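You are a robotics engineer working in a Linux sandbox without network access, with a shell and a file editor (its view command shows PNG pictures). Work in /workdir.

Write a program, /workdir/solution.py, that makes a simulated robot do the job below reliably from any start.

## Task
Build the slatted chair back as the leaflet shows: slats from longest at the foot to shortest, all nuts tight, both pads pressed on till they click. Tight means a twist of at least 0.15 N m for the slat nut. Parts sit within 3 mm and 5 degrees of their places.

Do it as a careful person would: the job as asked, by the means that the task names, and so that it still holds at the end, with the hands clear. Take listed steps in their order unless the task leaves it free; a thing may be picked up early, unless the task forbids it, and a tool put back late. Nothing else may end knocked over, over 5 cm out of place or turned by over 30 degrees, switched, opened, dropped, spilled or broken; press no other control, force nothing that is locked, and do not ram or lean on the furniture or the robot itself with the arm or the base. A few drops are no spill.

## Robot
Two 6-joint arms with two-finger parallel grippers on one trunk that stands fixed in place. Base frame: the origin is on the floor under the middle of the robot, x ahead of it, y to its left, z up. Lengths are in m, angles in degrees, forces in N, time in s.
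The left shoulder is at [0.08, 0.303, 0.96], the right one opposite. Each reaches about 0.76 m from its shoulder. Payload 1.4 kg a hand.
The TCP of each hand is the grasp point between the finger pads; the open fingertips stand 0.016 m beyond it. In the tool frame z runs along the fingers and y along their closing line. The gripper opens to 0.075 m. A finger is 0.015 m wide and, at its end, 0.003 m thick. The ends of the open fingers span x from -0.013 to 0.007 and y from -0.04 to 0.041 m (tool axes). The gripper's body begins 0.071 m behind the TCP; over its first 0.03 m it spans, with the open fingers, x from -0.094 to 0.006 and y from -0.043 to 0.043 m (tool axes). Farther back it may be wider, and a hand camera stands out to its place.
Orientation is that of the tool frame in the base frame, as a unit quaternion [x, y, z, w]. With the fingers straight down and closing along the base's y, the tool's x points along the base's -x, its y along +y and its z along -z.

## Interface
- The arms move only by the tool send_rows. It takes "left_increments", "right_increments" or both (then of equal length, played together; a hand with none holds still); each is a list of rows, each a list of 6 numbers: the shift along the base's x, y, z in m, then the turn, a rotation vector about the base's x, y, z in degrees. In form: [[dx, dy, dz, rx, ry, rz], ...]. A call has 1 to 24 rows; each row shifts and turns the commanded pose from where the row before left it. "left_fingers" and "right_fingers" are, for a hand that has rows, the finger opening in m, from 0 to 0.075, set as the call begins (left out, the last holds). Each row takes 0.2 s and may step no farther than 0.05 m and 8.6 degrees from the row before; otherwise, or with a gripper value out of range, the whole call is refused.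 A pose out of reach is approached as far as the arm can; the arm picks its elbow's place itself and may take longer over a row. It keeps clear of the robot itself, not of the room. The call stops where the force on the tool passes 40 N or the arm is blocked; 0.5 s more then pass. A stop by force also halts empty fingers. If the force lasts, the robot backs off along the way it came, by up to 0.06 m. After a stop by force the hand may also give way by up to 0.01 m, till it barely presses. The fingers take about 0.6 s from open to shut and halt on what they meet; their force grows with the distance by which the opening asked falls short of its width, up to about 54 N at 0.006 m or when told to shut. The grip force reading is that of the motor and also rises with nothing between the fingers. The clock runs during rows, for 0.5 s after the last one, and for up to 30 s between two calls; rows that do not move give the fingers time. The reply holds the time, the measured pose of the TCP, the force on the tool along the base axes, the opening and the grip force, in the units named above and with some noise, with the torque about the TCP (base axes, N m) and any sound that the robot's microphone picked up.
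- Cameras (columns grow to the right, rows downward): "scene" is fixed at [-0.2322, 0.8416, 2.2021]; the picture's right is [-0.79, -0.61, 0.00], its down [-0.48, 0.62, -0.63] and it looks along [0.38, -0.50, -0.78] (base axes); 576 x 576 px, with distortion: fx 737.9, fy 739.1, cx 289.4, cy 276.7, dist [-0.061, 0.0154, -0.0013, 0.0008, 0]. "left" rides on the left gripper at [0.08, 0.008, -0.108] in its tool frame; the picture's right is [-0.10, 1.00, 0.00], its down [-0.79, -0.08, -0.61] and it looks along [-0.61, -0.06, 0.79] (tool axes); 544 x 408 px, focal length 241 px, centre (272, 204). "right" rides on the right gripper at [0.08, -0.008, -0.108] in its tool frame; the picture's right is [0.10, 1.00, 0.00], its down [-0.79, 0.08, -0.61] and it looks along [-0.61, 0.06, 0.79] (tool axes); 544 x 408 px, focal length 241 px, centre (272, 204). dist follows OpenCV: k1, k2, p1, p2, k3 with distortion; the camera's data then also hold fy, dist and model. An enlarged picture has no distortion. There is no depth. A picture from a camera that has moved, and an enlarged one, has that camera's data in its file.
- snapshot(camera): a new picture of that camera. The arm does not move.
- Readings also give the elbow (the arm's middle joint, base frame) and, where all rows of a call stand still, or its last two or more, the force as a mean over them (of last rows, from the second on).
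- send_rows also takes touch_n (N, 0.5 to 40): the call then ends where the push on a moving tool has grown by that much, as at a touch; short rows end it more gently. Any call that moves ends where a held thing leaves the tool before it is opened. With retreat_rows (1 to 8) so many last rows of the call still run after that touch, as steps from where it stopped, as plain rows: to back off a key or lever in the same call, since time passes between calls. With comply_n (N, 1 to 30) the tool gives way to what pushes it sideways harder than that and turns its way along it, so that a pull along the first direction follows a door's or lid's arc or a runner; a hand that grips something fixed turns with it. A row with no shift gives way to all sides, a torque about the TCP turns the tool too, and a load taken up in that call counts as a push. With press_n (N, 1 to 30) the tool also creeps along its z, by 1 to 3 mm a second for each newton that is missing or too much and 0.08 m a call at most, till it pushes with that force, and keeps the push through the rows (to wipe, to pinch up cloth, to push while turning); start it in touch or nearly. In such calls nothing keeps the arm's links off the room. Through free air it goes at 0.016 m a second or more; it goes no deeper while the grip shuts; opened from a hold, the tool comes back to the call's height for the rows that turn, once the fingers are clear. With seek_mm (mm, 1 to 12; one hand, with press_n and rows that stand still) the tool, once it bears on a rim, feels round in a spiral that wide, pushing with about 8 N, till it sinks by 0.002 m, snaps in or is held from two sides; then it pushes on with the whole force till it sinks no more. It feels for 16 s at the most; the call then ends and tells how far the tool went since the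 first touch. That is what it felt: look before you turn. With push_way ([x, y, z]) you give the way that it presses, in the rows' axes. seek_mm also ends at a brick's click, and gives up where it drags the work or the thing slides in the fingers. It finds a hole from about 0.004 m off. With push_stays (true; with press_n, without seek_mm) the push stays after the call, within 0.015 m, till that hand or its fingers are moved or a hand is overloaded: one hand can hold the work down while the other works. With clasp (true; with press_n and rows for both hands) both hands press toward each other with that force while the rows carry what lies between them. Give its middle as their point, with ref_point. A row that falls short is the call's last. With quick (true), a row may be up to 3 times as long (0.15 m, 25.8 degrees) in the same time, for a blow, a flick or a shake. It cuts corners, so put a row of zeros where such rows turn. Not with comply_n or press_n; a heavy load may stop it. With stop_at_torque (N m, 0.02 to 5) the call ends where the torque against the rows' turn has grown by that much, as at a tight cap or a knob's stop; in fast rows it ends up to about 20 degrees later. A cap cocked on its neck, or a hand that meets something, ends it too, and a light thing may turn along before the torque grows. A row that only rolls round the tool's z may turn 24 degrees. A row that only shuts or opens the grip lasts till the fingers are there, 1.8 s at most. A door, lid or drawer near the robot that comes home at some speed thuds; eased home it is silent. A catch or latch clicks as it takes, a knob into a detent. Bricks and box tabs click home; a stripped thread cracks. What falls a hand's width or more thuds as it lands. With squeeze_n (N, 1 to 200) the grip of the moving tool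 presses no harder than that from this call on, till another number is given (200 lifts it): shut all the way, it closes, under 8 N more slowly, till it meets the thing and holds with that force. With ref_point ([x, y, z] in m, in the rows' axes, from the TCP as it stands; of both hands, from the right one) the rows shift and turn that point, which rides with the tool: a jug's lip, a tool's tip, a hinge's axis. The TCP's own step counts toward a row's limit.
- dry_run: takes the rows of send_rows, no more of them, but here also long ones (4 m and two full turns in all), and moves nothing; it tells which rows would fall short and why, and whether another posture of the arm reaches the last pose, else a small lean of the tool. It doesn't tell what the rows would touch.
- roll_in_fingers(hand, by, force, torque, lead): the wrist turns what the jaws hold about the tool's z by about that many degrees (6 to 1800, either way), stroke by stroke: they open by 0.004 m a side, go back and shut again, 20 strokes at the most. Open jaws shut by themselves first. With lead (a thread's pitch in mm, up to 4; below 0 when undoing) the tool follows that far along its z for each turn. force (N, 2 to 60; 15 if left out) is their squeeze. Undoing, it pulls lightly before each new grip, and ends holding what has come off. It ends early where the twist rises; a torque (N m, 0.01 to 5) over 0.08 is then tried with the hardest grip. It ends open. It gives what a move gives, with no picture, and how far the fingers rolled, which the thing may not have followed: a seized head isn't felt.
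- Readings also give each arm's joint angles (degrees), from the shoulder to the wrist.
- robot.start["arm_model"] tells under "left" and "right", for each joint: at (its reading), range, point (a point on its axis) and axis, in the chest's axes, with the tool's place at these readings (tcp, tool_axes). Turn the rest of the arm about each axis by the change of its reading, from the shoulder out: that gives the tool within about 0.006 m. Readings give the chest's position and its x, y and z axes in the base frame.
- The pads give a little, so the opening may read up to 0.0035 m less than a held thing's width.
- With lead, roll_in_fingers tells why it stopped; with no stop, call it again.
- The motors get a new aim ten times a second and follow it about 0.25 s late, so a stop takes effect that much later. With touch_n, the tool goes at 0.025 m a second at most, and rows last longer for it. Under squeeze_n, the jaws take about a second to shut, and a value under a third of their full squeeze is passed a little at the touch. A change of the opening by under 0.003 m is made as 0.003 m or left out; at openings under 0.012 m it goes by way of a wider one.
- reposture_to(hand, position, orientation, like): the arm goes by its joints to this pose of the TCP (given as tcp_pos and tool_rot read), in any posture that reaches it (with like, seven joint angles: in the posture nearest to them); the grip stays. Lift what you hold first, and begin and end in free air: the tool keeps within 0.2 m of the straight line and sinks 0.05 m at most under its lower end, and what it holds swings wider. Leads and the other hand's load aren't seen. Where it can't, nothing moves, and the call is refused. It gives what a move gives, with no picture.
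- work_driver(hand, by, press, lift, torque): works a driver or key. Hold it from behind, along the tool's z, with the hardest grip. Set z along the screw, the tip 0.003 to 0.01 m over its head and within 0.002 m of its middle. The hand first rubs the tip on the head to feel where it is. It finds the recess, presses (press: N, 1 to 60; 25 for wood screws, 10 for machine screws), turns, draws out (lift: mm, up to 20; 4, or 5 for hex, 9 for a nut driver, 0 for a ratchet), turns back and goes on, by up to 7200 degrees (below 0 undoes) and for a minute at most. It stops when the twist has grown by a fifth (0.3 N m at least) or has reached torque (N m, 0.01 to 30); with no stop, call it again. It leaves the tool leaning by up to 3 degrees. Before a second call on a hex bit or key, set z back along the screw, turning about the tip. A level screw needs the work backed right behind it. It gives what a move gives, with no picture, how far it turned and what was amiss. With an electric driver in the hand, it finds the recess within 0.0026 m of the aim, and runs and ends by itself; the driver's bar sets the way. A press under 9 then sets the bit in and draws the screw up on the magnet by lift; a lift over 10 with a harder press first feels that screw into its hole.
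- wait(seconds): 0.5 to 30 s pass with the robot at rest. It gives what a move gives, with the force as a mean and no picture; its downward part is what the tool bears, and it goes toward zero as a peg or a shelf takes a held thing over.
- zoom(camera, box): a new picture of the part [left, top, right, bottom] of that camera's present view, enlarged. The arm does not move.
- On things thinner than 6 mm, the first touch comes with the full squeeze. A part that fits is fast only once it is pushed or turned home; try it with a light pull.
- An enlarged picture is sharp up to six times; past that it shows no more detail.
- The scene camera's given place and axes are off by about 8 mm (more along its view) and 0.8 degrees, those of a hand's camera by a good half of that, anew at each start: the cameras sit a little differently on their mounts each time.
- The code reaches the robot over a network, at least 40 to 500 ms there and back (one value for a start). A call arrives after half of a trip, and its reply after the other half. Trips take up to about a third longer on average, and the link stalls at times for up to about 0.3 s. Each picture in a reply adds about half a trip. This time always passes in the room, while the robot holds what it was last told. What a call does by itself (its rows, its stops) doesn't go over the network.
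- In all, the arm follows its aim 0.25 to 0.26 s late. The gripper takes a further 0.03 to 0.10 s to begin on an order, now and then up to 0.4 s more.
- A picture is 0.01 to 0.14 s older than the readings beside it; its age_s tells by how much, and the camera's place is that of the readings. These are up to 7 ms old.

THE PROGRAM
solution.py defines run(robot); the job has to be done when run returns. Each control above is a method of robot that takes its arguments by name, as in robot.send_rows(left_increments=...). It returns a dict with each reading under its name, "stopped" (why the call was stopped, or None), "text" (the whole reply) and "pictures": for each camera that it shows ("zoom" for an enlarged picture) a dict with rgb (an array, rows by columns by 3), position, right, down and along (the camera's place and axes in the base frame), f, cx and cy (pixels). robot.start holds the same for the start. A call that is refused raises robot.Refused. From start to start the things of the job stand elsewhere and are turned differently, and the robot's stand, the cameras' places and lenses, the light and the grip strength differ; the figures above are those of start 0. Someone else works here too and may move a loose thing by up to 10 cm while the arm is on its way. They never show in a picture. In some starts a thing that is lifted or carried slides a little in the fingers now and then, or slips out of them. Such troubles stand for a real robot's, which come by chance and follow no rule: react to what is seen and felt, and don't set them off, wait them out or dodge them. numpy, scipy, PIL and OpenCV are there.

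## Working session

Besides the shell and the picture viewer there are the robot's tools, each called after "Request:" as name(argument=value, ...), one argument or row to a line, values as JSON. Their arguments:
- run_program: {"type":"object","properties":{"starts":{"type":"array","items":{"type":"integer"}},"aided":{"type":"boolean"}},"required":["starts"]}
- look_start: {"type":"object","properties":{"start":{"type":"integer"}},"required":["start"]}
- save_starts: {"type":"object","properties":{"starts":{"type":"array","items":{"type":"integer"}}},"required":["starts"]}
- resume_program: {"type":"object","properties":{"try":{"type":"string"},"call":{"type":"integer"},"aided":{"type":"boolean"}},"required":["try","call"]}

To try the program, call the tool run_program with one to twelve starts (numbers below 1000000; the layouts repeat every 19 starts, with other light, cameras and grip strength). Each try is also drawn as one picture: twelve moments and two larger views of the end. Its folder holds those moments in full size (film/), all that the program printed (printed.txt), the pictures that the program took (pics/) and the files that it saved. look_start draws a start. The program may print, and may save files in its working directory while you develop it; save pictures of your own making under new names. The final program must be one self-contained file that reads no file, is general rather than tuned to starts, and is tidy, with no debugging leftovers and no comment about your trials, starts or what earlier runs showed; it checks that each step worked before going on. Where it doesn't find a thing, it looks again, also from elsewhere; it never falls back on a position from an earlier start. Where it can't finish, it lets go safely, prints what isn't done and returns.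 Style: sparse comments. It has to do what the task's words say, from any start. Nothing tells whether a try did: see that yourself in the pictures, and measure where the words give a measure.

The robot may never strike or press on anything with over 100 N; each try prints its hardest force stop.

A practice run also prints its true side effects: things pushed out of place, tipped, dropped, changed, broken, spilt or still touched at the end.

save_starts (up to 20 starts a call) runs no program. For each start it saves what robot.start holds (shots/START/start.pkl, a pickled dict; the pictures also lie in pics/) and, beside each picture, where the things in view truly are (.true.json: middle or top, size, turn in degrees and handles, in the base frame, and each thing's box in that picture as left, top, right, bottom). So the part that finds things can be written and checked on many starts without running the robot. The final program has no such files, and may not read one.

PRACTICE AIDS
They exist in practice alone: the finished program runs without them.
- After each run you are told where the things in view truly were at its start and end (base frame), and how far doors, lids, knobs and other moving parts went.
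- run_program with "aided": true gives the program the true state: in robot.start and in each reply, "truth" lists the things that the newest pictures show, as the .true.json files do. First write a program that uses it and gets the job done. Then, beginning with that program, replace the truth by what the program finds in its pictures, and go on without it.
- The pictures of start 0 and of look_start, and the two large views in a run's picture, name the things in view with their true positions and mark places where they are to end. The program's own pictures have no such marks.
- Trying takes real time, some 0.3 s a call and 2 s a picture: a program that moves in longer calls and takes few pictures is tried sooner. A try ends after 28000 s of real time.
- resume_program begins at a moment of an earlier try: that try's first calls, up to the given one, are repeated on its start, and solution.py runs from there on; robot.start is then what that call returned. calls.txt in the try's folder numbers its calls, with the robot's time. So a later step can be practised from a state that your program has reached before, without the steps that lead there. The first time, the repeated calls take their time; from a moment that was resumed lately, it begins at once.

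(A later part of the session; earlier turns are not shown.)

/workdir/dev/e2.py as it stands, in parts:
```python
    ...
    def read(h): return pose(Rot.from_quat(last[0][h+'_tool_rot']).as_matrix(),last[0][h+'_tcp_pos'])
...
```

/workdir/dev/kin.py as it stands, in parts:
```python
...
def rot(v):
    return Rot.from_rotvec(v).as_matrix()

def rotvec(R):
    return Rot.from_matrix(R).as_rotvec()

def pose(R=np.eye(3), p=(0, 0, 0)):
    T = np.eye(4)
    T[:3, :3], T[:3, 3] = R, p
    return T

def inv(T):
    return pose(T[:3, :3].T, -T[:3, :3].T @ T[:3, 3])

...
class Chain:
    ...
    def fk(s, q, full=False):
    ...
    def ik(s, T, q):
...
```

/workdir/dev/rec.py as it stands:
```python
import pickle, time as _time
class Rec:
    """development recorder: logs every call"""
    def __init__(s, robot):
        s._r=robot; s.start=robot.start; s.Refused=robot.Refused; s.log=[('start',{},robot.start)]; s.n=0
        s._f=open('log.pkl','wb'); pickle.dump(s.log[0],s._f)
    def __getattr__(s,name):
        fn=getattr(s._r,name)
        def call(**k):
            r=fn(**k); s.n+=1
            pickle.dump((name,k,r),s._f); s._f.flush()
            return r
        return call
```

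View /workdir/tmp/a.png

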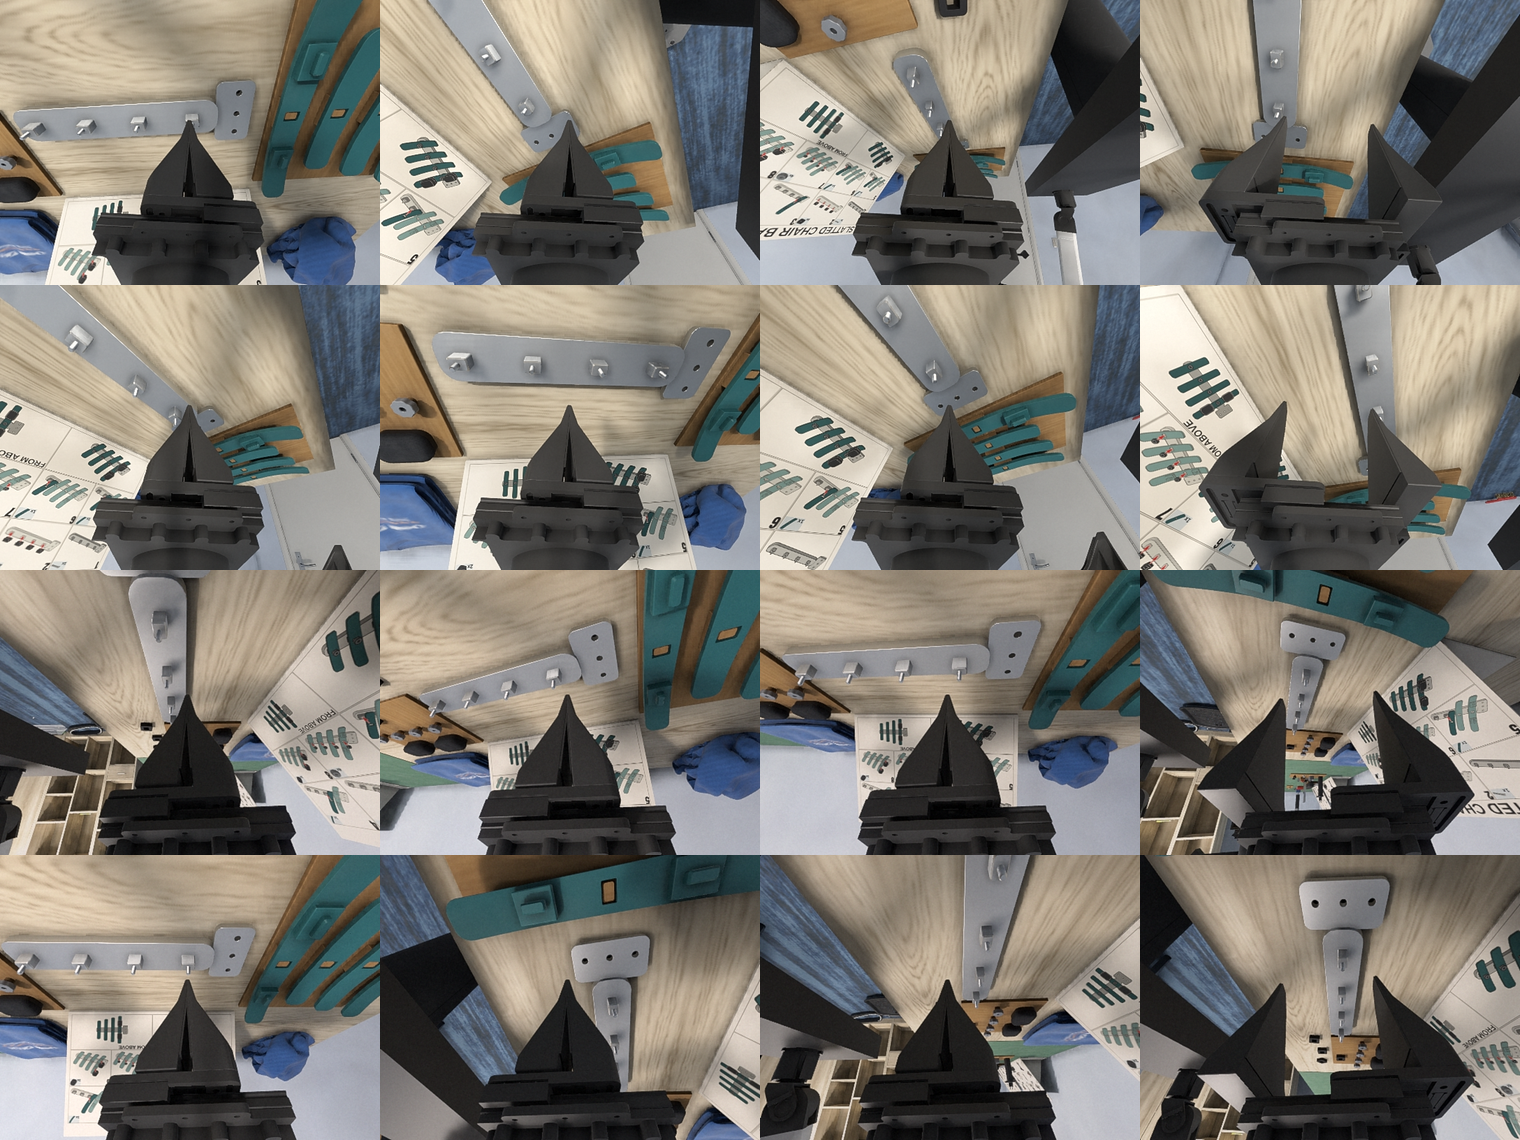

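```bash
cd /workdir; cat > dev/util.py <<'EOF'
import pickle,glob,numpy as np
def rundir(n):
    if isinstance(n,str): 
        a,b=n.split('_'); return f'/workdir/runs/{int(a):03d}_start{b}'
    return sorted(glob.glob(f'/workdir/runs/{int(n):03d}_*'))[0]
def load(n):
    f=open(rundir(n)+'/log.pkl','rb'); L=[]
    while True:
        try: L.append(pickle.load(f))
        except Exception: break
    return L
np.set_printoptions(precision=4,suppress=True,linewidth=170)
EOF
cat > dev/sfm.py <<'EOF'
import sys; sys.path.insert(0,'/workdir/dev')
from util import *; from kin import *
import cv2
from scipy.optimize import least_squares
from scipy.sparse import lil_matrix
def campose(p): return pose(Rot.from_matrix(np.c_[p['right'],p['down'],p['along']]).as_matrix(),p['position'])
def views(L):
    V=[]
    for n,k,r in L:
        if n=='send_rows': rr=r
        if n in('snapshot','zoom'):
            h=k['camera']; p=r['pictures'][h if n=='snapshot' else 'zoom']
            V.append(dict(h=h,kind=n,rgb=p['rgb'],K=np.array([[p['f'],0,p['cx']],[0,p['f'],p['cy']],[0,0,1]]),T0=campose(p),read=rr))
    return V
Z=.74;S=.0007;X0,Y0=.15,-.55;W,Hh=1100,750
def Hmat(v,T):
    M=inv(T)[:3]@np.array([[0,S,X0],[S,0,Y0],[0,0,Z],[0,0,1]]); return v['K']@M
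def rect(v,T):
    H=Hmat(v,T); im=v['rgb'].astype(np.float32)
    r,g,b=[cv2.GaussianBlur(im[...,i],(0,0),1) for i in range(3)]
    ok=(r>b*1.07)&(r<b*1.5)&(g>r*.8)&(g>70)
    ok=cv2.erode(ok.astype(np.uint8),np.ones((5,5)))
    G=np.log(im.mean(2)+5)
    w=cv2.warpPerspective(G,H,(W,Hh),flags=cv2.INTER_CUBIC|cv2.WARP_INVERSE_MAP)
    m=cv2.warpPerspective(ok,H,(W,Hh),flags=cv2.INTER_NEAREST|cv2.WARP_INVERSE_MAP)
    yy,xx=np.mgrid[:Hh,:W]; d=np.hypot(X0+yy*S-T[0,3],Y0+xx*S-T[1,3])
    m=m*(d<1.3*(T[2,3]-Z))*(X0+yy*S<v['xmax'])
    mf=m.astype(np.float32)
    hp=cv2.GaussianBlur(w*mf,(0,0),1.2)/(cv2.GaussianBlur(mf,(0,0),1.2)+1e-3)-cv2.GaussianBlur(w*mf,(0,0),6)/(cv2.GaussianBlur(mf,(0,0),6)+1e-3)
    return hp*mf,m.astype(np.uint8)
def proj(K,T,P):
    c=(P-T[:3,3])@T[:3,:3]; return (c@K.T)[:,:2]/c[:,2:]
def back(K,T,uv,z=Z):
    d=np.c_[uv,np.ones(len(uv))]@np.linalg.inv(K).T@T[:3,:3].T
    return T[:3,3]+d*((z-T[2,3])/d[:,2])[:,None]
def solve(V,pairs):
    n=len(V)
    Ts=[v['T'].copy() for v in V]
    for it in range(8):
        A=np.zeros((6*n,6*n));b=np.zeros(6*n);E=[]
        def jac(v,T,uv):
            P=back(v['K'],T,uv); d=P-T[:3,3]
            J=np.zeros((len(P),3,6)); J[:,:,:3]=np.eye(3)
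            for k in range(3): J[:,:,3+k]=np.cross(np.eye(3)[k],d)
            return P[:,:2],J[:,:2]-(d[:,:2]/d[:,2:])[:,:,None]*J[:,2:3]
        for i,j,a,c in pairs:
            Pa,Ja=jac(V[i],Ts[i],a);Pb,Jb=jac(V[j],Ts[j],c)
            e=(Pa-Pb); nr=np.linalg.norm(e,axis=1); E.append(nr)
            w=1/(1+(nr/(.0006*max(1,8/2**it)))**2)/.0006**2
            J=np.concatenate([Ja,-Jb],2); idx=np.r_[6*i:6*i+6,6*j:6*j+6]
            A[np.ix_(idx,idx)]+=np.einsum('n,nki,nkj->ij',w,J,J); b[idx]-=np.einsum('n,nki,nk->i',w,J,e)
        for i,v in enumerate(V):
            w=np.r_[[1/.01**2]*3,[1/.06**2]*3]
            e=np.r_[Ts[i][:3,3]-v['T0'][:3,3],rotvec(Ts[i][:3,:3]@v['T0'][:3,:3].T)]
            A[6*i:6*i+6,6*i:6*i+6]+=np.diag(w); b[6*i:6*i+6]-=w*e
        x=np.linalg.solve(A,b).reshape(n,6)
        new=[pose(rot(d[3:])@T[:3,:3],T[:3,3]+d[:3]) for d,T in zip(x,Ts)]
        s=np.mean([T[2,3]-Z for T in Ts])/np.mean([T[2,3]-Z for T in new]); c=np.mean([T[:3,3] for T in new],0);c[2]=Z
        for T in new: T[:3,3]=c+(T[:3,3]-c)*s
        Ts=new
    print('median err mm',np.median(np.concatenate(E))*1e3,len(pairs),sum(map(len,E)))
    for v,T in zip(V,Ts): v['T']=T
if __name__=='__main__':
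    name=sys.argv[1]; L=load(name); V=[v for v in views(L) if v['kind']=='snapshot']
    sp=[t for t in L[0][2]['truth'] if t['name']=='backrest spine'][0]['centre']
    for v in V: v['T']=v['T0'].copy(); v['xmax']=sp[0]+.17
    sift=cv2.SIFT_create(1500,contrastThreshold=.015,edgeThreshold=15)
    for rnd,rad in enumerate((.05,.01)):
        F=[]
        for v in V:
            hp,m=rect(v,v['T']); kp,de=sift.detectAndCompute(np.clip(128+hp*1200,0,255).astype(np.uint8),cv2.erode(m,np.ones((9,9))))
            xy=np.array([k.pt for k in kp]).reshape(-1,2); P=np.c_[X0+xy[:,1]*S,Y0+xy[:,0]*S,np.full(len(xy),Z)]
            F.append((P,proj(v['K'],v['T'],P),de))
        pairs=[]
        for i in range(len(V)):
            for j in range(i):
                if min(len(F[i][0]),len(F[j][0]))<10: continue
                D=np.sqrt(np.maximum((F[i][2]**2).sum(1)[:,None]+(F[j][2]**2).sum(1)-2*F[i][2]@F[j][2].T,0))
                D[np.hypot(F[i][0][:,None,0]-F[j][0][:,0],F[i][0][:,None,1]-F[j][0][:,1])>rad]=450
                b=D.argmin(1); s=np.partition(D,1,axis=1); a=np.where((s[:,0]<.75*s[:,1])&(s[:,0]<280))[0]; b=b[a]
                if len(a)<15: continue
                Hm,inl=cv2.findHomography(F[i][0][a,:2]*1e3,F[j][0][b,:2]*1e3,cv2.RANSAC,1.2)
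                if Hm is None or inl.sum()<15: continue
                inl=inl.ravel()>0; pairs.append((i,j,F[i][1][a[inl]],F[j][1][b[inl]]))
        solve(V,pairs)
    cnt=np.zeros(len(V))
    for i,j,a,b in pairs: cnt[i]+=len(a);cnt[j]+=len(a)
    for v,c in zip(V,cnt): v['cnt']=c
    pickle.dump([(v['T'],v['cnt']) for v in V],open(f'/workdir/tmp/sfm_{name}.pkl','wb'))
    for v in V[::5]: print(v['h'],int(v['cnt']),(v['T'][:3,3]-v['T0'][:3,3])*1e3,np.degrees(rotvec(v['T'][:3,:3]@v['T0'][:3,:3].T)))
EOF
time python3 dev/sfm.py 4_0; python3 dev/sfm.py 4_12
```

```text
median err mm 0.5071566628563298 2348 136451
median err mm 0.5447080669050697 2624 198362
right 6522 [  3.8505 -26.1989  -6.8125] [-0.0709  2.0061  0.8276]
right 4237 [ -1.621  -16.8672  -5.0366] [0.8983 1.7642 0.8915]
right 7984 [ -4.1062 -11.2189 -10.6975] [0.7715 2.3052 0.4305]
right 7763 [  4.1676 -11.7529  -5.6831] [1.059  1.7822 0.5449]
right 6292 [  1.076  -10.5885 -10.1812] [1.0709 2.1546 0.5685]
right 6873 [ -3.954   -1.0415 -13.633 ] [1.7764 1.9241 0.7308]
right 7324 [  3.5808 -15.4841  -7.0756] [0.6763 2.0449 0.452 ]
right 6564 [  3.4436 -14.0986  -5.823 ] [0.8209 1.9244 0.8468]
left 3034 [ -7.4067 -32.5192 -12.954 ] [ 2.0281 -2.0935 -0.4556]
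left 3254 [ -3.7281 -37.8936 -14.7998] [ 1.6103 -2.0939 -1.4171]
left 0 [ -8.0516 420.6116 296.7655] [ 0.  0. -0.]
left 3776 [ -2.2803 -17.1216 -27.2007] [ 2.4772 -2.2966 -0.8388]
left 0 [-45.1473 354.5472 236.7307] [ 0.  0. -0.]
left 4564 [  2.5744 -31.1243 -18.9324] [ 1.7864 -2.301  -1.1321]
left 3176 [ -6.6806 -37.9868 -14.1457] [ 2.0293 -1.6348 -1.0437]
left 4177 [ -0.8975 -32.8383 -19.7424] [ 2.4802 -1.7539 -1.1127]
median err mm 0.6102322513065965 2026 85207
median err mm 0.679974252326231 2521 158201
right 5431 [  2.5631 -34.4133 -18.192 ] [-2.047   2.069   1.9589]
right 3415 [ -3.3372 -24.2933 -15.2903] [-1.128   2.2277  2.0355]
right 5933 [ -6.4326 -15.4274 -18.6528] [-0.9709  2.0607  1.8692]
right 5462 [  3.2741 -17.7599 -14.896 ] [-1.2043  2.0752  1.6219]
right 4764 [ -1.0868 -12.3005 -17.9334] [-0.8963  1.5979  1.8569]
right 5415 [  1.9049 -15.4961 -16.701 ] [-0.9127  2.6383  1.7141]
right 4574 [ -5.1268 -21.4267 -18.8649] [-1.6343  1.1704  1.5495]
right 3336 [ -8.3767 -16.6394 -17.0684] [-1.1937  1.0609  1.4526]
left 5106 [  7.0791 -29.0981 -19.5773] [ 1.7319  0.4861 -1.6014]
left 4105 [  6.73   -22.5195 -15.9911] [ 2.6372  0.6584 -1.946 ]
left 3155 [  1.2343 -37.8156 -12.8493] [ 2.1498  0.5007 -1.3318]
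left 1715 [  2.8064 -38.2028 -13.1029] [ 1.9856  1.0874 -1.8342]
left 4268 [  5.1402 -28.1512 -16.5496] [ 1.8755  0.9399 -1.8639]
left 1863 [ -5.5081 -46.5514 -14.8951] [ 1.6024  1.3912 -1.7491]
left 3403 [  4.7358 -37.6792 -14.6964] [ 1.8265  0.8256 -1.8138]
left 3938 [  5.6562 -17.8054 -17.2129] [ 3.0946 -0.0476 -1.9346]
real	3m49.992s
user	7m1.548s
sys	0m4.113s
```

```bash
cd /workdir; cat > dev/errfit.py <<'EOF'
import sys; sys.path.insert(0,'/workdir/dev')
from sfm import *
def mount(h):
    s=1 if h=='left' else -1
    a=np.array([-.61,-.06*s,.79]); a/=np.linalg.norm(a); r=np.array([-.095*s,1,0]); r-=a*(r@a); r/=np.linalg.norm(r)
    return pose(np.c_[r,np.cross(a,r),a],[.08,.008*s,-.108])
def readT(r,h): return pose(Rot.from_quat(r[h+'_tool_rot']).as_matrix(),r[h+'_tcp_pos'])
def exp6(x): return pose(rot(x[3:6]),x[:3])
if __name__=='__main__':
  for name in ('4_0','4_12'):
    L=load(name); V=[v for v in views(L) if v['kind']=='snapshot']
    for v,(T,c) in zip(V,pickle.load(open(f'tmp/sfm_{name}.pkl','rb'))): v['T']=T;v['cnt']=c
    ch={h:Chain(L[0][2],h) for h in('left','right')}
    M={}
    for h in ch:
        Ms=[inv(readT(v['read'],h))@v['T0'] for v in V if v['h']==h]
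        M[h]=pose(Rot.from_matrix([m[:3,:3] for m in Ms]).mean().as_matrix(),np.mean([m[:3,3] for m in Ms],0))
        print(h,M[h][:3].ravel(),np.std([m[:3,3] for m in Ms],0)*1e3)
    G=[v for v in V if v['cnt']>1000]
    for v in G:
        c=ch[v['h']]; v['q'],ok=c.ik(v['T0']@inv(M[v['h']]),np.radians(v['read'][v['h']+'_joint angles'])[c.used])
    def world(x,T):
        c=np.array([.4,0,Z]); R=rot([0,0,x[2]])
        return pose(R@T[:3,:3],c+R@(T[:3,3]-c)*(1+x[3])+[x[0],x[1],0])
    def res(x):
        out=[]
        for v in G:
            y=x[4:16] if v['h']=='left' else x[16:28]
            T=ch[v['h']].fk(v['q']+y[:6])@M[v['h']]@exp6(y[6:]); Tt=world(x,v['T'])
            out.append(np.r_[(Tt[:3,3]-T[:3,3])*1e3,np.degrees(rotvec(Tt[:3,:3]@T[:3,:3].T))*4])
        return np.r_[np.ravel(out),x[4:]*10]
    s=least_squares(res,np.zeros(28),loss='soft_l1'); x=s.x
    print(name,x[:4]); 
    for y in (x[4:16],x[16:]): print(' dq',np.degrees(y[:6]).round(2),'cam',(y[6:9]*1e3).round(1),np.degrees(y[9:]).round(2))
    r=res(x)[:6*len(G)].reshape(-1,6)/[1,1,1,4,4,4]; print(' rms',np.sqrt((r**2).mean(0)),'med',np.median(abs(r),0))
    pickle.dump([world(x,v['T']) if v['cnt']>1000 else None for v in V],open(f'tmp/cam_{name}.pkl','wb'))
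EOF
python3 dev/errfit.py
cat > tmp/r.py <<'EOF'
import sys; sys.path.insert(0,'/workdir/dev')
from sfm import *
L=load('4_0'); V=[v for v in views(L) if v['kind']=='snapshot']; Ts=pickle.load(open('tmp/cam_4_0.pkl','rb'))
out=[]
for i,z in((5,.752),(5,.775),(0,.752)):
    v=V[i];T=Ts[i]; s=.0003
    H=v['K']@inv(T)[:3]@np.array([[0,s,.431-.06],[s,0,-.107-.21],[0,0,z],[0,0,1]])
    im=cv2.warpPerspective(v['rgb'],H,(1400,400),flags=cv2.INTER_CUBIC|cv2.WARP_INVERSE_MAP); out.append(im)
cv2.imwrite('tmp/a.png',np.vstack(out)[...,::-1])
EOF
python3 tmp/r.py
```

```text
left [-0.0978 -0.7868 -0.6094  0.0798  0.9952 -0.0774 -0.0599  0.0079 -0.     -0.6123  0.7906 -0.108 ] [0.1677 0.195  0.1572]
right [ 0.0972 -0.7868 -0.6095  0.0803  0.9953  0.0771  0.0592 -0.0081  0.0004 -0.6123  0.7906 -0.1081] [0.405  0.4574 0.1764]
4_0 [ 0.0035  0.0203 -0.0224  0.0736]
 dq [ 1.51  0.11  0.3  -0.44  2.99 -0.5 ] cam [ 3.2 -0.8  1.7] [-0.34 -0.26  0.4 ]
 dq [-1.32 -0.17  1.14  0.74 -1.52 -0.33] cam [ 0.8  4.4 -9.2] [-0.16  0.3  -0.19]
 rms [0.4682 0.7624 0.783  0.2348 0.1295 0.156 ] med [0.2253 0.5799 0.4799 0.1459 0.0969 0.1301]
left [-0.0979 -0.7873 -0.6088  0.0799  0.9952 -0.0769 -0.0605  0.0079  0.0008 -0.6118  0.791  -0.108 ] [0.179  0.2395 0.18  ]
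right [ 0.0971 -0.7875 -0.6087  0.0805  0.9953  0.0766  0.0597 -0.0084 -0.0004 -0.6116  0.7912 -0.1083] [0.5471 0.5969 0.2271]
4_12 [ 0.0053  0.0266 -0.0035  0.0796]
 dq [ 0.64  0.82 -0.    1.42  0.98 -0.72] cam [-0.   5.5 -0.8] [-0.34 -0.54  0.49]
 dq [-0.54 -0.09  1.17  1.39 -0.33 -1.1 ] cam [-1.3  0.3 -0.2] [ 0.17  0.38 -1.08]
 rms [0.6454 0.7373 0.7916 0.2736 0.1397 0.1625] med [0.3299 0.6192 0.43   0.1838 0.0813 0.1179]
```

View /workdir/tmp/a.png

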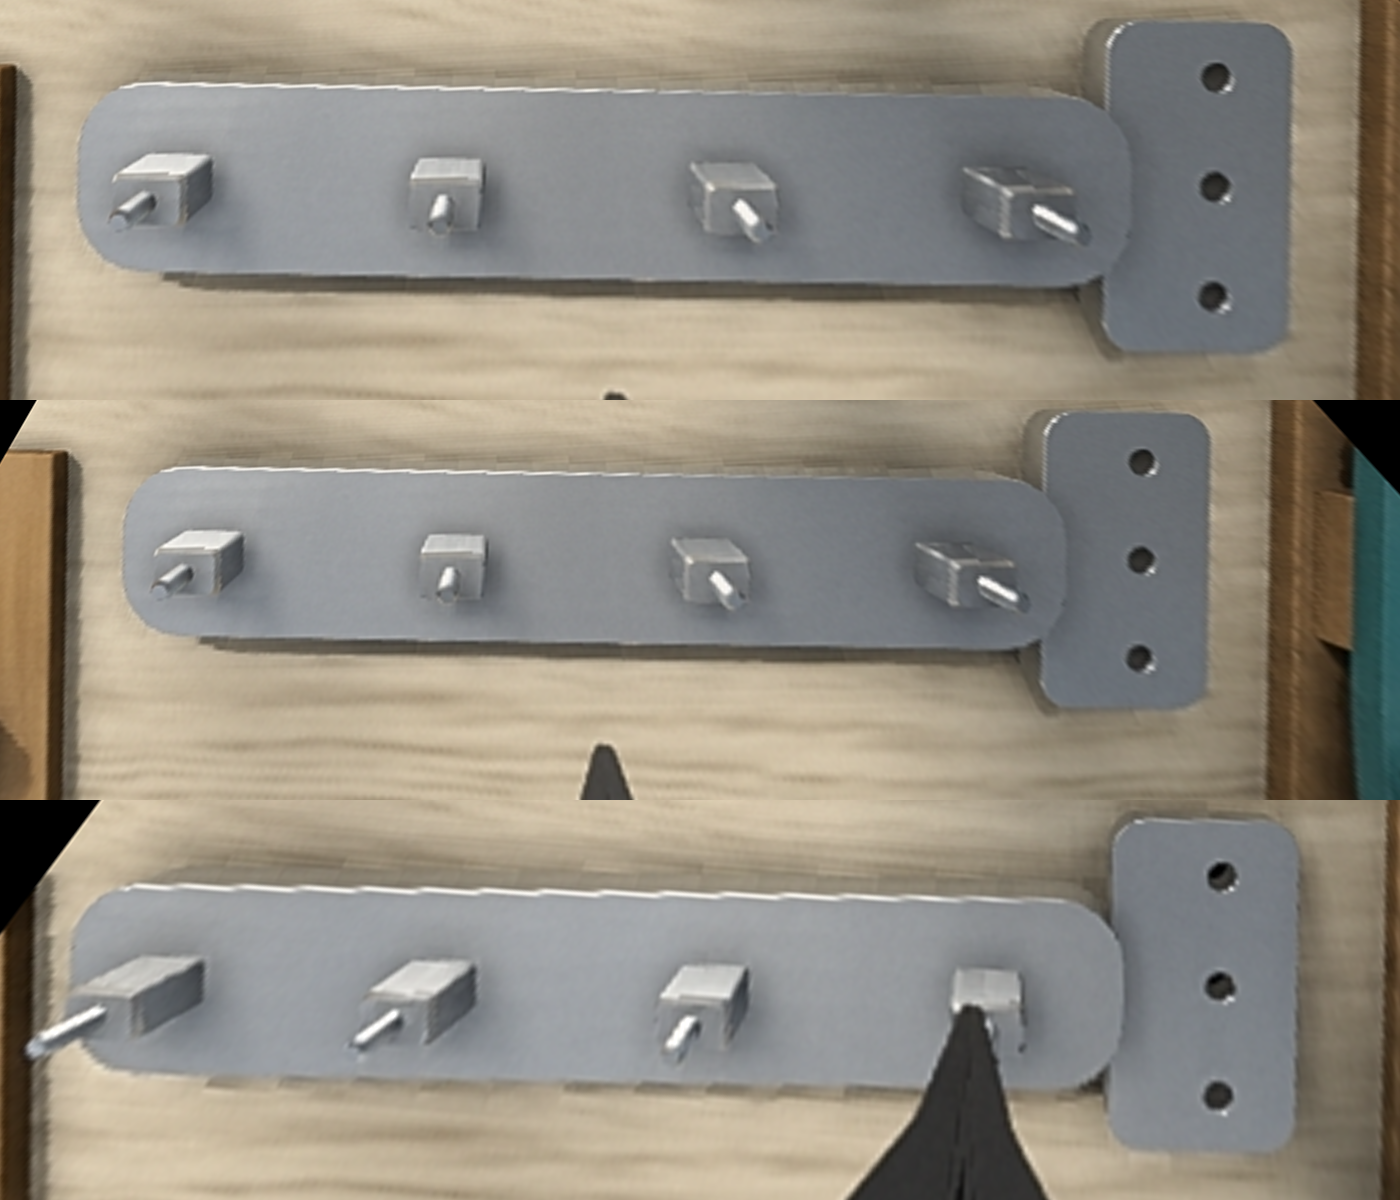

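```bash
cd /workdir
cat > dev/vis.py <<'EOF'
import cv2

MM = 1e-3
UP = np.array([0., 0., 1.])

def unit(v):
    return v / (np.linalg.norm(v, axis=-1, keepdims=True) + 1e-12)

def move(T, P):
    return P @ T[:3, :3].T + T[:3, 3]

def nudge(T, x):
    """T shifted by x[:3] and turned about its own origin by x[3:], both in the parent's axes."""
    return pose(rot(x[3:6]) @ T[:3, :3], T[:3, 3] + x[:3])

def gap(A, B):
    """The nudge that takes B to A."""
    return np.r_[A[:3, 3] - B[:3, 3], rotvec(A[:3, :3] @ B[:3, :3].T)]

def ring(w, h, r, z, at=(0, 0), n=5):
    """Rounded rectangle, anticlockwise."""
    a = (np.arange(4)[:, None] + np.linspace(0, 1, n)).ravel() * np.pi / 2
    c = np.repeat([[1, 1], [-1, 1], [-1, -1], [1, -1]], n, 0) * [w / 2 - r, h / 2 - r]
    return np.c_[c + r * np.c_[np.cos(a), np.sin(a)] + at, np.full(4 * n, z)]

def circle(r, z, at=(0, 0), n=20):
    a = np.arange(n) * 2 * np.pi / n
    return np.c_[r * np.cos(a) + at[0], r * np.sin(a) + at[1], np.full(n, z)]

class Shape:
    """Edge points of a part (built in mm, kept in m) and the convex solids that hide them."""
    def __init__(s, step=2.0):
        s.step, s.rows, s.solids, s.holes = step, [], [], []

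    def edge(s, a, b, n1, n2, kind, hole=-1, step=None):
        k = max(1, int(np.linalg.norm(b - a) / (step or s.step) + .3))
        for t in (np.arange(k) + .5) / k:
            s.rows.append(np.r_[(a + t * (b - a)) * MM, unit(b - a), n1, n2, kind, hole])

    def loft(s, rings, kinds, sides=True, step=None, hides=True):
        """kinds, per ring: 0 unused, 1 only as an outline, 2 outline or crease, 3 inner corner on a flat."""
        R = np.array(rings, float)
        E = np.roll(R, -1, 1) - R
        N = unit(np.cross(E[:-1] + E[1:], R[1:] - R[:-1]))
        for i, kind in enumerate(kinds):
            for j in range(R.shape[1] if kind else 0):
                below = N[i - 1, j] if i else (UP if kind == 3 else -UP)
                s.edge(R[i, j], R[i, j] + E[i, j], N[i, j] if i < len(N) else UP, below, kind, step=step)
        for i in range(len(N) if sides else 0):
            for j in range(R.shape[1]):
                if np.linalg.norm(R[i + 1, j] - R[i, j]) > 3:
                    s.edge(R[i, j], R[i + 1, j], N[i, j], N[i, j - 1], 1)
        if hides:
            s.solid(R.reshape(-1, 3))

    def solid(s, points):
        s.solids.append((np.unique(ConvexHull(points * MM).equations.round(6), axis=0), points * MM))

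    def hole(s, top, bottom=None):
        N = unit(np.cross(UP, np.roll(top, -1, 0) - top))
        for j in range(len(top)):
            s.edge(top[j - 1], top[j], UP, N[j - 1], 2, -2)
            if bottom is not None:
                s.edge(bottom[j - 1], bottom[j], N[j - 1], -UP, 1, len(s.holes))
        s.holes.append((top * MM, N))

    def done(s):
        A = np.array(s.rows)
        s.P, s.D, s.N1, s.N2 = A[:, :3], A[:, 3:6], A[:, 6:9], A[:, 9:12]
        s.kind, s.through = A[:, 12], A[:, 13]
        return s

    def hides(s, eye, P, grow=-.3 * MM):
        """Which of the points P this part hides from eye (both in its own frame)."""
        hidden = np.zeros(len(P), bool)
        for eq, _ in s.solids:
            depth = -(P @ eq[:, :3].T + eq[:, 3] - grow)
            rate = (eye - P) @ eq[:, :3].T
            t = depth / np.where(np.abs(rate) < 1e-9, 1e-9, rate)
            enter = np.where(rate < -1e-9, t, 0).max(1).clip(0)
            hidden |= enter < np.where(rate >= -1e-9, t, 1).min(1).clip(None, 1)
        return hidden

    def visible(s, eye):
        v = unit(eye - s.P)
        a, b = (v * s.N1).sum(1), (v * s.N2).sum(1)
        ok = np.where(s.kind == 3, (a > .05) & (b > .05), (a * b < 0) | ((s.kind == 2) & (a > 0) & (b > 0)))
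        plain = np.where(ok & (s.through == -1))[0]
        ok[plain] = ~s.hides(eye, s.P[plain])
        for k, (top, N) in enumerate(s.holes):
            i = np.where(ok & (s.through == k))[0]
            at = s.P[i] + v[i] * ((top[0, 2] - s.P[i, 2]) / v[i, 2])[:, None]
            ok[i] = ((at[:, None] - top) * N).sum(2).min(1) > .5 * MM
        return ok

class View:
    """A picture with its lens."""
    def __init__(s, pic):
        s.rgb, s.f, s.c = np.asarray(pic['rgb']), pic['f'], np.array([pic['cx'], pic['cy']]) - .5
        s.read = pose(Rot.from_matrix(np.c_[pic['right'], pic['down'], pic['along']]).as_matrix(), pic['position'])
        s.size = np.array(s.rgb.shape[1::-1])
        s.smooth = cv2.GaussianBlur(np.sqrt(s.rgb.astype(np.float32) + 4), (0, 0), .8)
        s.mask = np.zeros(s.rgb.shape[:2], np.uint8)

    def project(s, P):
        return s.f * P[..., :2] / np.maximum(P[..., 2:], 1e-3) + s.c

    def free(s, uv, margin=3):
        inside = ((uv >= margin) & (uv < s.size - 1 - margin)).all(-1)
        ij = np.clip(uv, 0, s.size - 1).round().astype(int)
        return inside & (s.mask[ij[..., 1], ij[..., 0]] == 0)

    def sample(s, uv):
        uv = uv.astype(np.float32)
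        return cv2.remap(s.smooth, uv[..., 0], uv[..., 1], cv2.INTER_LINEAR, borderMode=cv2.BORDER_REPLICATE)

    def contrast(s, uv, normal, reach):
        """Edge strength along each normal, at whole pixels from -reach to reach."""
        line = uv[:, None] + np.arange(-reach - 1, reach + 2)[:, None] * normal[:, None]
        side = normal[:, None, ::-1] * [1, -1]
        I = sum(s.sample(line + t * side) for t in (-1.5, 0, 1.5)) / 3
        d = I[:, 2:] - I[:, :-2]
        grey = d.mean(2)
        g = np.sqrt(grey ** 2 + 3 * ((d - grey[..., None]) ** 2).sum(2))
        return g * s.free(line[:, 1:-1], 1)

def edge_points(view, shape, T, others=()):
    """The visible edge points of a part at pose T in the camera: indices, pixels, normals in the picture."""
    i = np.where(shape.visible(inv(T)[:3, 3]))[0]
    P = move(T, shape.P[i])
    uv = view.project(P)
    ok = view.free(uv) & (P[:, 2] > .02)
    for other, To in others:
        ok[ok] = ~other.hides(inv(To)[:3, 3], move(inv(To), P[ok]), .8 * MM)
    d = view.project(P + shape.D[i] @ T[:3, :3].T * MM) - uv
    ok &= np.linalg.norm(d, axis=1) > .2 * MM * view.f / np.maximum(P[:, 2], .02)
    return i[ok], uv[ok], unit(d[ok])[:, ::-1] * [1, -1]

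def peaks(g, keep=4):
    """The strongest local maxima of each profile: offsets from its middle and strengths."""
    mid = g[:, 1:-1]
    top = np.where((mid >= g[:, :-2]) & (mid > g[:, 2:]) & (g[:, :-2] > 0) & (g[:, 2:] > 0), mid, 0)
    k = np.argsort(-top, 1)[:, :keep]
    a, b, c = (np.take_along_axis(g, k + j, 1) for j in range(3))
    return k + 1 + .5 * (a - c) / np.minimum(a - 2 * b + c, -1e-6) * (b >= np.maximum(a, c)) - g.shape[1] // 2, np.take_along_axis(top, k, 1)

def fit(views, shape, T, prior, others=(), reach=(4, 2, 1), detail=False):
    """Refine a part's pose T in the camera from its edges. prior is the covariance of the guess; reach is in mm.
    Returns the pose, its information without the prior, the share of edge points found and their number."""
    T0, W0 = T, np.linalg.inv(prior)
    for mm in reach:
        found = []
        for view in views:
            i, uv, normal = edge_points(view, shape, T, others)
            if len(i) < 3:
                continue
            scale = view.f * MM / move(T, shape.P[i])[:, 2]
            offset, g = peaks(view.contrast(uv, normal, int(min(60, 3 + 1.3 * mm * scale.max()))))
            g = g ** 2 / (g ** 2 + .25 ** 2) * np.sqrt(g / (g.max(1, keepdims=True) + 1e-6))
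            found.append((view, i, normal, (uv * normal).sum(1)[:, None] + offset, g, scale))
        if not found:
            return T, np.zeros((6, 6)), 0, 0
        for width in mm * np.array([.6, .5, .4, .35, .3, .25]):
            H, b, hits, rows = np.zeros((6, 6)), np.zeros(6), [], []
            for view, i, normal, target, g, scale in found:
                P = move(T, shape.P[i])
                r = target - (view.project(P) * normal).sum(1)[:, None]
                sigma = np.hypot(width * scale, .6)[:, None]
                w = g * np.exp(-.5 * (r / sigma) ** 2)
                w /= w.sum(1, keepdims=True) + .15
                G = np.c_[normal, -(normal * P[:, :2]).sum(1) / P[:, 2]] * (view.f / P[:, 2:])
                J = np.c_[G, np.cross(P - T[:3, 3], G)]
                trust = .25 / (np.hypot(.15 * scale, .4) ** 2 + (.3 * width * scale) ** 2)
                H += (J.T * (trust * w.sum(1))) @ J
                b += J.T @ (trust * (w * r).sum(1))
                hits.append(w.sum(1))
                rows.append((i, G, J, trust * w.sum(1), (w * r).sum(1) / (w.sum(1) + 1e-9)))
            T = nudge(T, np.linalg.solve(H + W0, b - W0 @ gap(T, T0)))
    hits = np.concatenate(hits)
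    if detail:
        return T, H, hits.mean(), len(hits), rows
    return T, H, hits.mean(), len(hits)
EOF
cat > dev/lib0.py <<'EOF'
import sys; sys.path.insert(0,'/workdir/dev')
from util import *
from scipy.spatial import ConvexHull
exec(open('/workdir/dev/kin.py').read()); exec(open('/workdir/dev/vis.py').read())
def draw(view,items,others=(),scale=1):
    im=cv2.resize(view.rgb,None,fx=scale,fy=scale,interpolation=cv2.INTER_CUBIC)
    for sh,T in items:
        i,uv,n=edge_points(view,sh,T,others)
        for p in ((uv+.5)*scale-.5).round().astype(int): im[p[1],p[0]]=(255,0,0); im[p[1],min(p[0]+1,im.shape[1]-1)]=(255,0,0)
    return im
def save(ims,cols=2,name='/workdir/tmp/a.png'):
    h=max(i.shape[0] for i in ims);w=max(i.shape[1] for i in ims)
    M=np.zeros((h*((len(ims)+cols-1)//cols),w*cols,3),np.uint8)
    for k,i in enumerate(ims): M[k//cols*h:k//cols*h+i.shape[0],k%cols*w:k%cols*w+i.shape[1]]=i
    cv2.imwrite(name,M[...,::-1])
def groups(L):
    """pictures grouped by arm pose"""
    G=[];cur=None;rr=L[0][2]
    for n,k,r in L:
        if n in('snapshot','zoom'):
            h=k['camera']
            if cur is None or cur['h']!=h: cur=dict(h=h,read=rr,views=[],truth=r.get('truth')); G.append(cur)
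            cur['views'].append(View(r['pictures'][h if n=='snapshot' else 'zoom']))
        elif 'time' in r: rr=r;cur=None
    return G
def darkmask(v):
    g=cv2.GaussianBlur(v.rgb.astype(np.float32),(0,0),1)
    m=((g.max(2)<105)&(g.max(2)-g.min(2)<14)).astype(np.uint8)
    n,lab=cv2.connectedComponents(cv2.morphologyEx(m,cv2.MORPH_OPEN,np.ones((3,3))))
    keep=np.isin(lab,[l for l in np.unique(lab[-1]) if l>0])
    v.mask=cv2.dilate(keep.astype(np.uint8),np.ones((9,9)))
def shapefit(build,p0,names,obs,iters=4,reach=(2,1),fixed=()):
    """obs: dicts with views,T,prior,others. joint fit of poses and shape parameters"""
    p=dict(p0)
    for it in range(iters):
        sh=build(p); dP=[]
        for nme in names:
            for e in (1e-4,-1e-4):
                s2=build({**p,nme:p[nme]+e})
                if len(s2.P)==len(sh.P): break
            dP.append((s2.P-sh.P)/e)
        dP=np.array(dP); n=len(names); A=np.eye(n)*.05; b=np.zeros(n); sc=[]
        for o in obs:
            r=fit(o['views'],sh,o['T'],o['prior'],o.get('others',()),reach,True)
            if len(r)<5: continue
            T,H,s,cnt,rows=r; o['T'],o['H'],o['score'],o['cnt']=T,H,s,cnt
            if s<o.get('min',.35): continue
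            sc.append(s); HH=np.zeros((6+n,6+n)); bb=np.zeros(6+n)
            for i,G,J,w,res in rows:
                K=np.c_[J,np.einsum('nk,pnk->np',G@T[:3,:3],dP[:,i])]; HH+=(K.T*w)@K; bb+=K.T@(w*res)
            X=np.linalg.solve(HH[:6,:6]+np.linalg.inv(o['prior']),np.c_[HH[:6,6:],bb[:6]])
            A+=HH[6:,6:]-HH[6:,:6]@X[:,:-1]; b+=bb[6:]-HH[6:,:6]@X[:,-1]
        d=np.linalg.solve(A,b)*1.5
        for nme,x in zip(names,d): p[nme]+=x
        print(len(sc),round(np.mean(sc),3),{k:round(float(p[k]),2) for k in names})
    print('sd',dict(zip(names,np.sqrt(np.diag(np.linalg.inv(A))).round(2).tolist())))
    return p
EOF
cat > dev/fitspine.py <<'EOF'
from lib0 import *
def spine(p):
    s=Shape(2)
    s.loft([ring(181.5-p['b0'],p['bw'],p['br'],z,((181.5+p['b0'])/2,0),7) for z in (0,p['bz'])],[0,2],False,4)
    s.loft([ring(p['f1']+181.5,p['fw'],p['fr'],z,((p['f1']-181.5)/2,0)) for z in (0,p['fz'])],[0,2],False,4)
    for y in (-1,0,1): s.hole(circle(p['hr'],p['fz'],(p['hx'],y*p['hy']),10))
    for k in range(4):
        at=(p['x0']+k*p['dx'],0)
        s.loft([ring(p['pw'],p['ph'],2,p['bz'],at,3),ring(p['pw'],p['ph'],2,p['pz']-p['c'],at,3),ring(p['pw']-2*p['c'],p['ph']-2*p['c'],1,p['pz'],at,3)],[3,2,2])
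        s.loft([circle(p['sr'],p['pz'],at,12),circle(p['sr'],p['sz']-1,at,12),circle(p['sr']-.9,p['sz'],at,12)],[0,1,2])
    return s.done()
if __name__=='__main__':
    p=dict(b0=-132,bw=56,br=19,bz=14,f1=-125,fw=100,fr=10,fz=12,hr=4,hx=-158,hy=33,x0=-93,dx=82,pw=20,ph=14,pz=34,c=1,sr=3,sz=49)
    sh=spine(p); obs=[]
    for name,c in (('4_0',(.431,-.107)),('4_12',(.395,-.072))):
        G=groups(load(name)); Ts=pickle.load(open(f'/workdir/tmp/cam_{name}.pkl','rb'))
        W=pose(rot([0,0,-np.pi/2]),[*c,.74]); est=[]
        for g,T in zip(G,Ts):
            if T is None: continue
            for v in g['views']: darkmask(v)
            g['Tc']=T
            t,H,s,n=fit(g['views'][:1],sh,inv(T)@W,np.diag([.01]*3+[.01]*3)**2,reach=(12,8,5,3,2,1)); est.append((s*n,gap(T@t,W)))
        est.sort(key=lambda e:-e[0]); d=np.median([e[1] for e in est[:25]],0); print(d); W=nudge(W,d)
        for k,g in enumerate(G):
            if 'Tc' in g: obs.append(dict(views=g['views'],T=inv(g['Tc'])@W,prior=np.diag([.003]*3+[.01]*3)**2,name=name,k=k))
    p=shapefit(spine,p,[k for k in p],obs,8,(3,2,1))
    pickle.dump([(o['name'],o['k'],o['T'],o.get('H'),o.get('score'),o.get('cnt')) for o in obs],open('/workdir/tmp/spinefits.pkl','wb'))
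    sh=spine(p); save([draw(obs[i]['views'][-1],[(sh,obs[i]['T'])],scale=1.5) for i in (5,1,9,45)])
EOF
time python3 dev/fitspine.py
```

```text
[-0.005  -0.0021  0.0016  0.0064 -0.0103 -0.0096]
[-0.0085 -0.0036  0.0014  0.0085 -0.0068  0.0003]
150 0.649 {'b0': -131.75, 'bw': 56.42, 'br': 19.87, 'bz': 15.13, 'f1': -125.71, 'fw': 100.32, 'fr': 10.07, 'fz': 11.27, 'hr': 4.22, 'hx': -158.56, 'hy': 33.01, 'x0': -92.51, 'dx': 81.42, 'pw': 19.97, 'ph': 13.93, 'pz': 34.39, 'c': 0.93, 'sr': 2.83, 'sz': 48.87}
150 0.679 {'b0': -131.19, 'bw': 56.54, 'br': 20.37, 'bz': 15.77, 'f1': -125.78, 'fw': 100.13, 'fr': 9.99, 'fz': 10.95, 'hr': 4.32, 'hx': -158.67, 'hy': 33.02, 'x0': -91.48, 'dx': 80.86, 'pw': 19.94, 'ph': 13.89, 'pz': 34.78, 'c': 0.92, 'sr': 2.76, 'sz': 48.95}
150 0.691 {'b0': -130.39, 'bw': 56.46, 'br': 20.81, 'bz': 16.04, 'f1': -125.78, 'fw': 100.13, 'fr': 9.99, 'fz': 10.79, 'hr': 4.32, 'hx': -158.66, 'hy': 33.02, 'x0': -90.26, 'dx': 80.47, 'pw': 19.87, 'ph': 13.85, 'pz': 35.08, 'c': 0.92, 'sr': 2.73, 'sz': 49.12}
150 0.701 {'b0': -128.71, 'bw': 56.3, 'br': 20.55, 'bz': 16.23, 'f1': -125.72, 'fw': 100.17, 'fr': 10.05, 'fz': 10.36, 'hr': 4.36, 'hx': -158.56, 'hy': 33.02, 'x0': -88.96, 'dx': 80.09, 'pw': 19.79, 'ph': 13.81, 'pz': 35.31, 'c': 0.93, 'sr': 2.73, 'sz': 49.33}
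150 0.71 {'b0': -128.23, 'bw': 56.32, 'br': 19.96, 'bz': 16.11, 'f1': -125.57, 'fw': 100.26, 'fr': 9.99, 'fz': 10.18, 'hr': 4.37, 'hx': -158.5, 'hy': 33.06, 'x0': -88.59, 'dx': 80.02, 'pw': 19.78, 'ph': 13.82, 'pz': 35.25, 'c': 0.95, 'sr': 2.73, 'sz': 49.31}
150 0.71 {'b0': -128.3, 'bw': 56.33, 'br': 20.15, 'bz': 16.08, 'f1': -125.54, 'fw': 100.29, 'fr': 10.0, 'fz': 10.16, 'hr': 4.37, 'hx': -158.49, 'hy': 33.07, 'x0': -88.53, 'dx': 80.0, 'pw': 19.78, 'ph': 13.82, 'pz': 35.24, 'c': 0.96, 'sr': 2.73, 'sz': 49.32}
150 0.71 {'b0': -128.26, 'bw': 56.33, 'br': 20.1, 'bz': 16.06, 'f1': -125.52, 'fw': 100.3, 'fr': 10.0, 'fz': 10.14, 'hr': 4.37, 'hx': -158.49, 'hy': 33.08, 'x0': -88.5, 'dx': 80.0, 'pw': 19.78, 'ph': 13.83, 'pz': 35.22, 'c': 0.97, 'sr': 2.73, 'sz': 49.32}
150 0.71 {'b0': -128.26, 'bw': 56.34, 'br': 20.11, 'bz': 16.07, 'f1': -125.52, 'fw': 100.31, 'fr': 10.0, 'fz': 10.15, 'hr': 4.37, 'hx': -158.48, 'hy': 33.08, 'x0': -88.5, 'dx': 80.0, 'pw': 19.78, 'ph': 13.83, 'pz': 35.23, 'c': 0.97, 'sr': 2.73, 'sz': 49.33}
sd {'b0': 0.04, 'bw': 0.02, 'br': 0.08, 'bz': 0.25, 'f1': 0.04, 'fw': 0.05, 'fr': 0.08, 'fz': 0.25, 'hr': 0.02, 'hx': 0.03, 'hy': 0.03, 'x0': 0.04, 'dx': 0.01, 'pw': 0.02, 'ph': 0.01, 'pz': 0.25, 'c': 0.01, 'sr': 0.01, 'sz': 0.25}
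real	0m47.869s
user	0m46.023s
sys	0m1.431s
```

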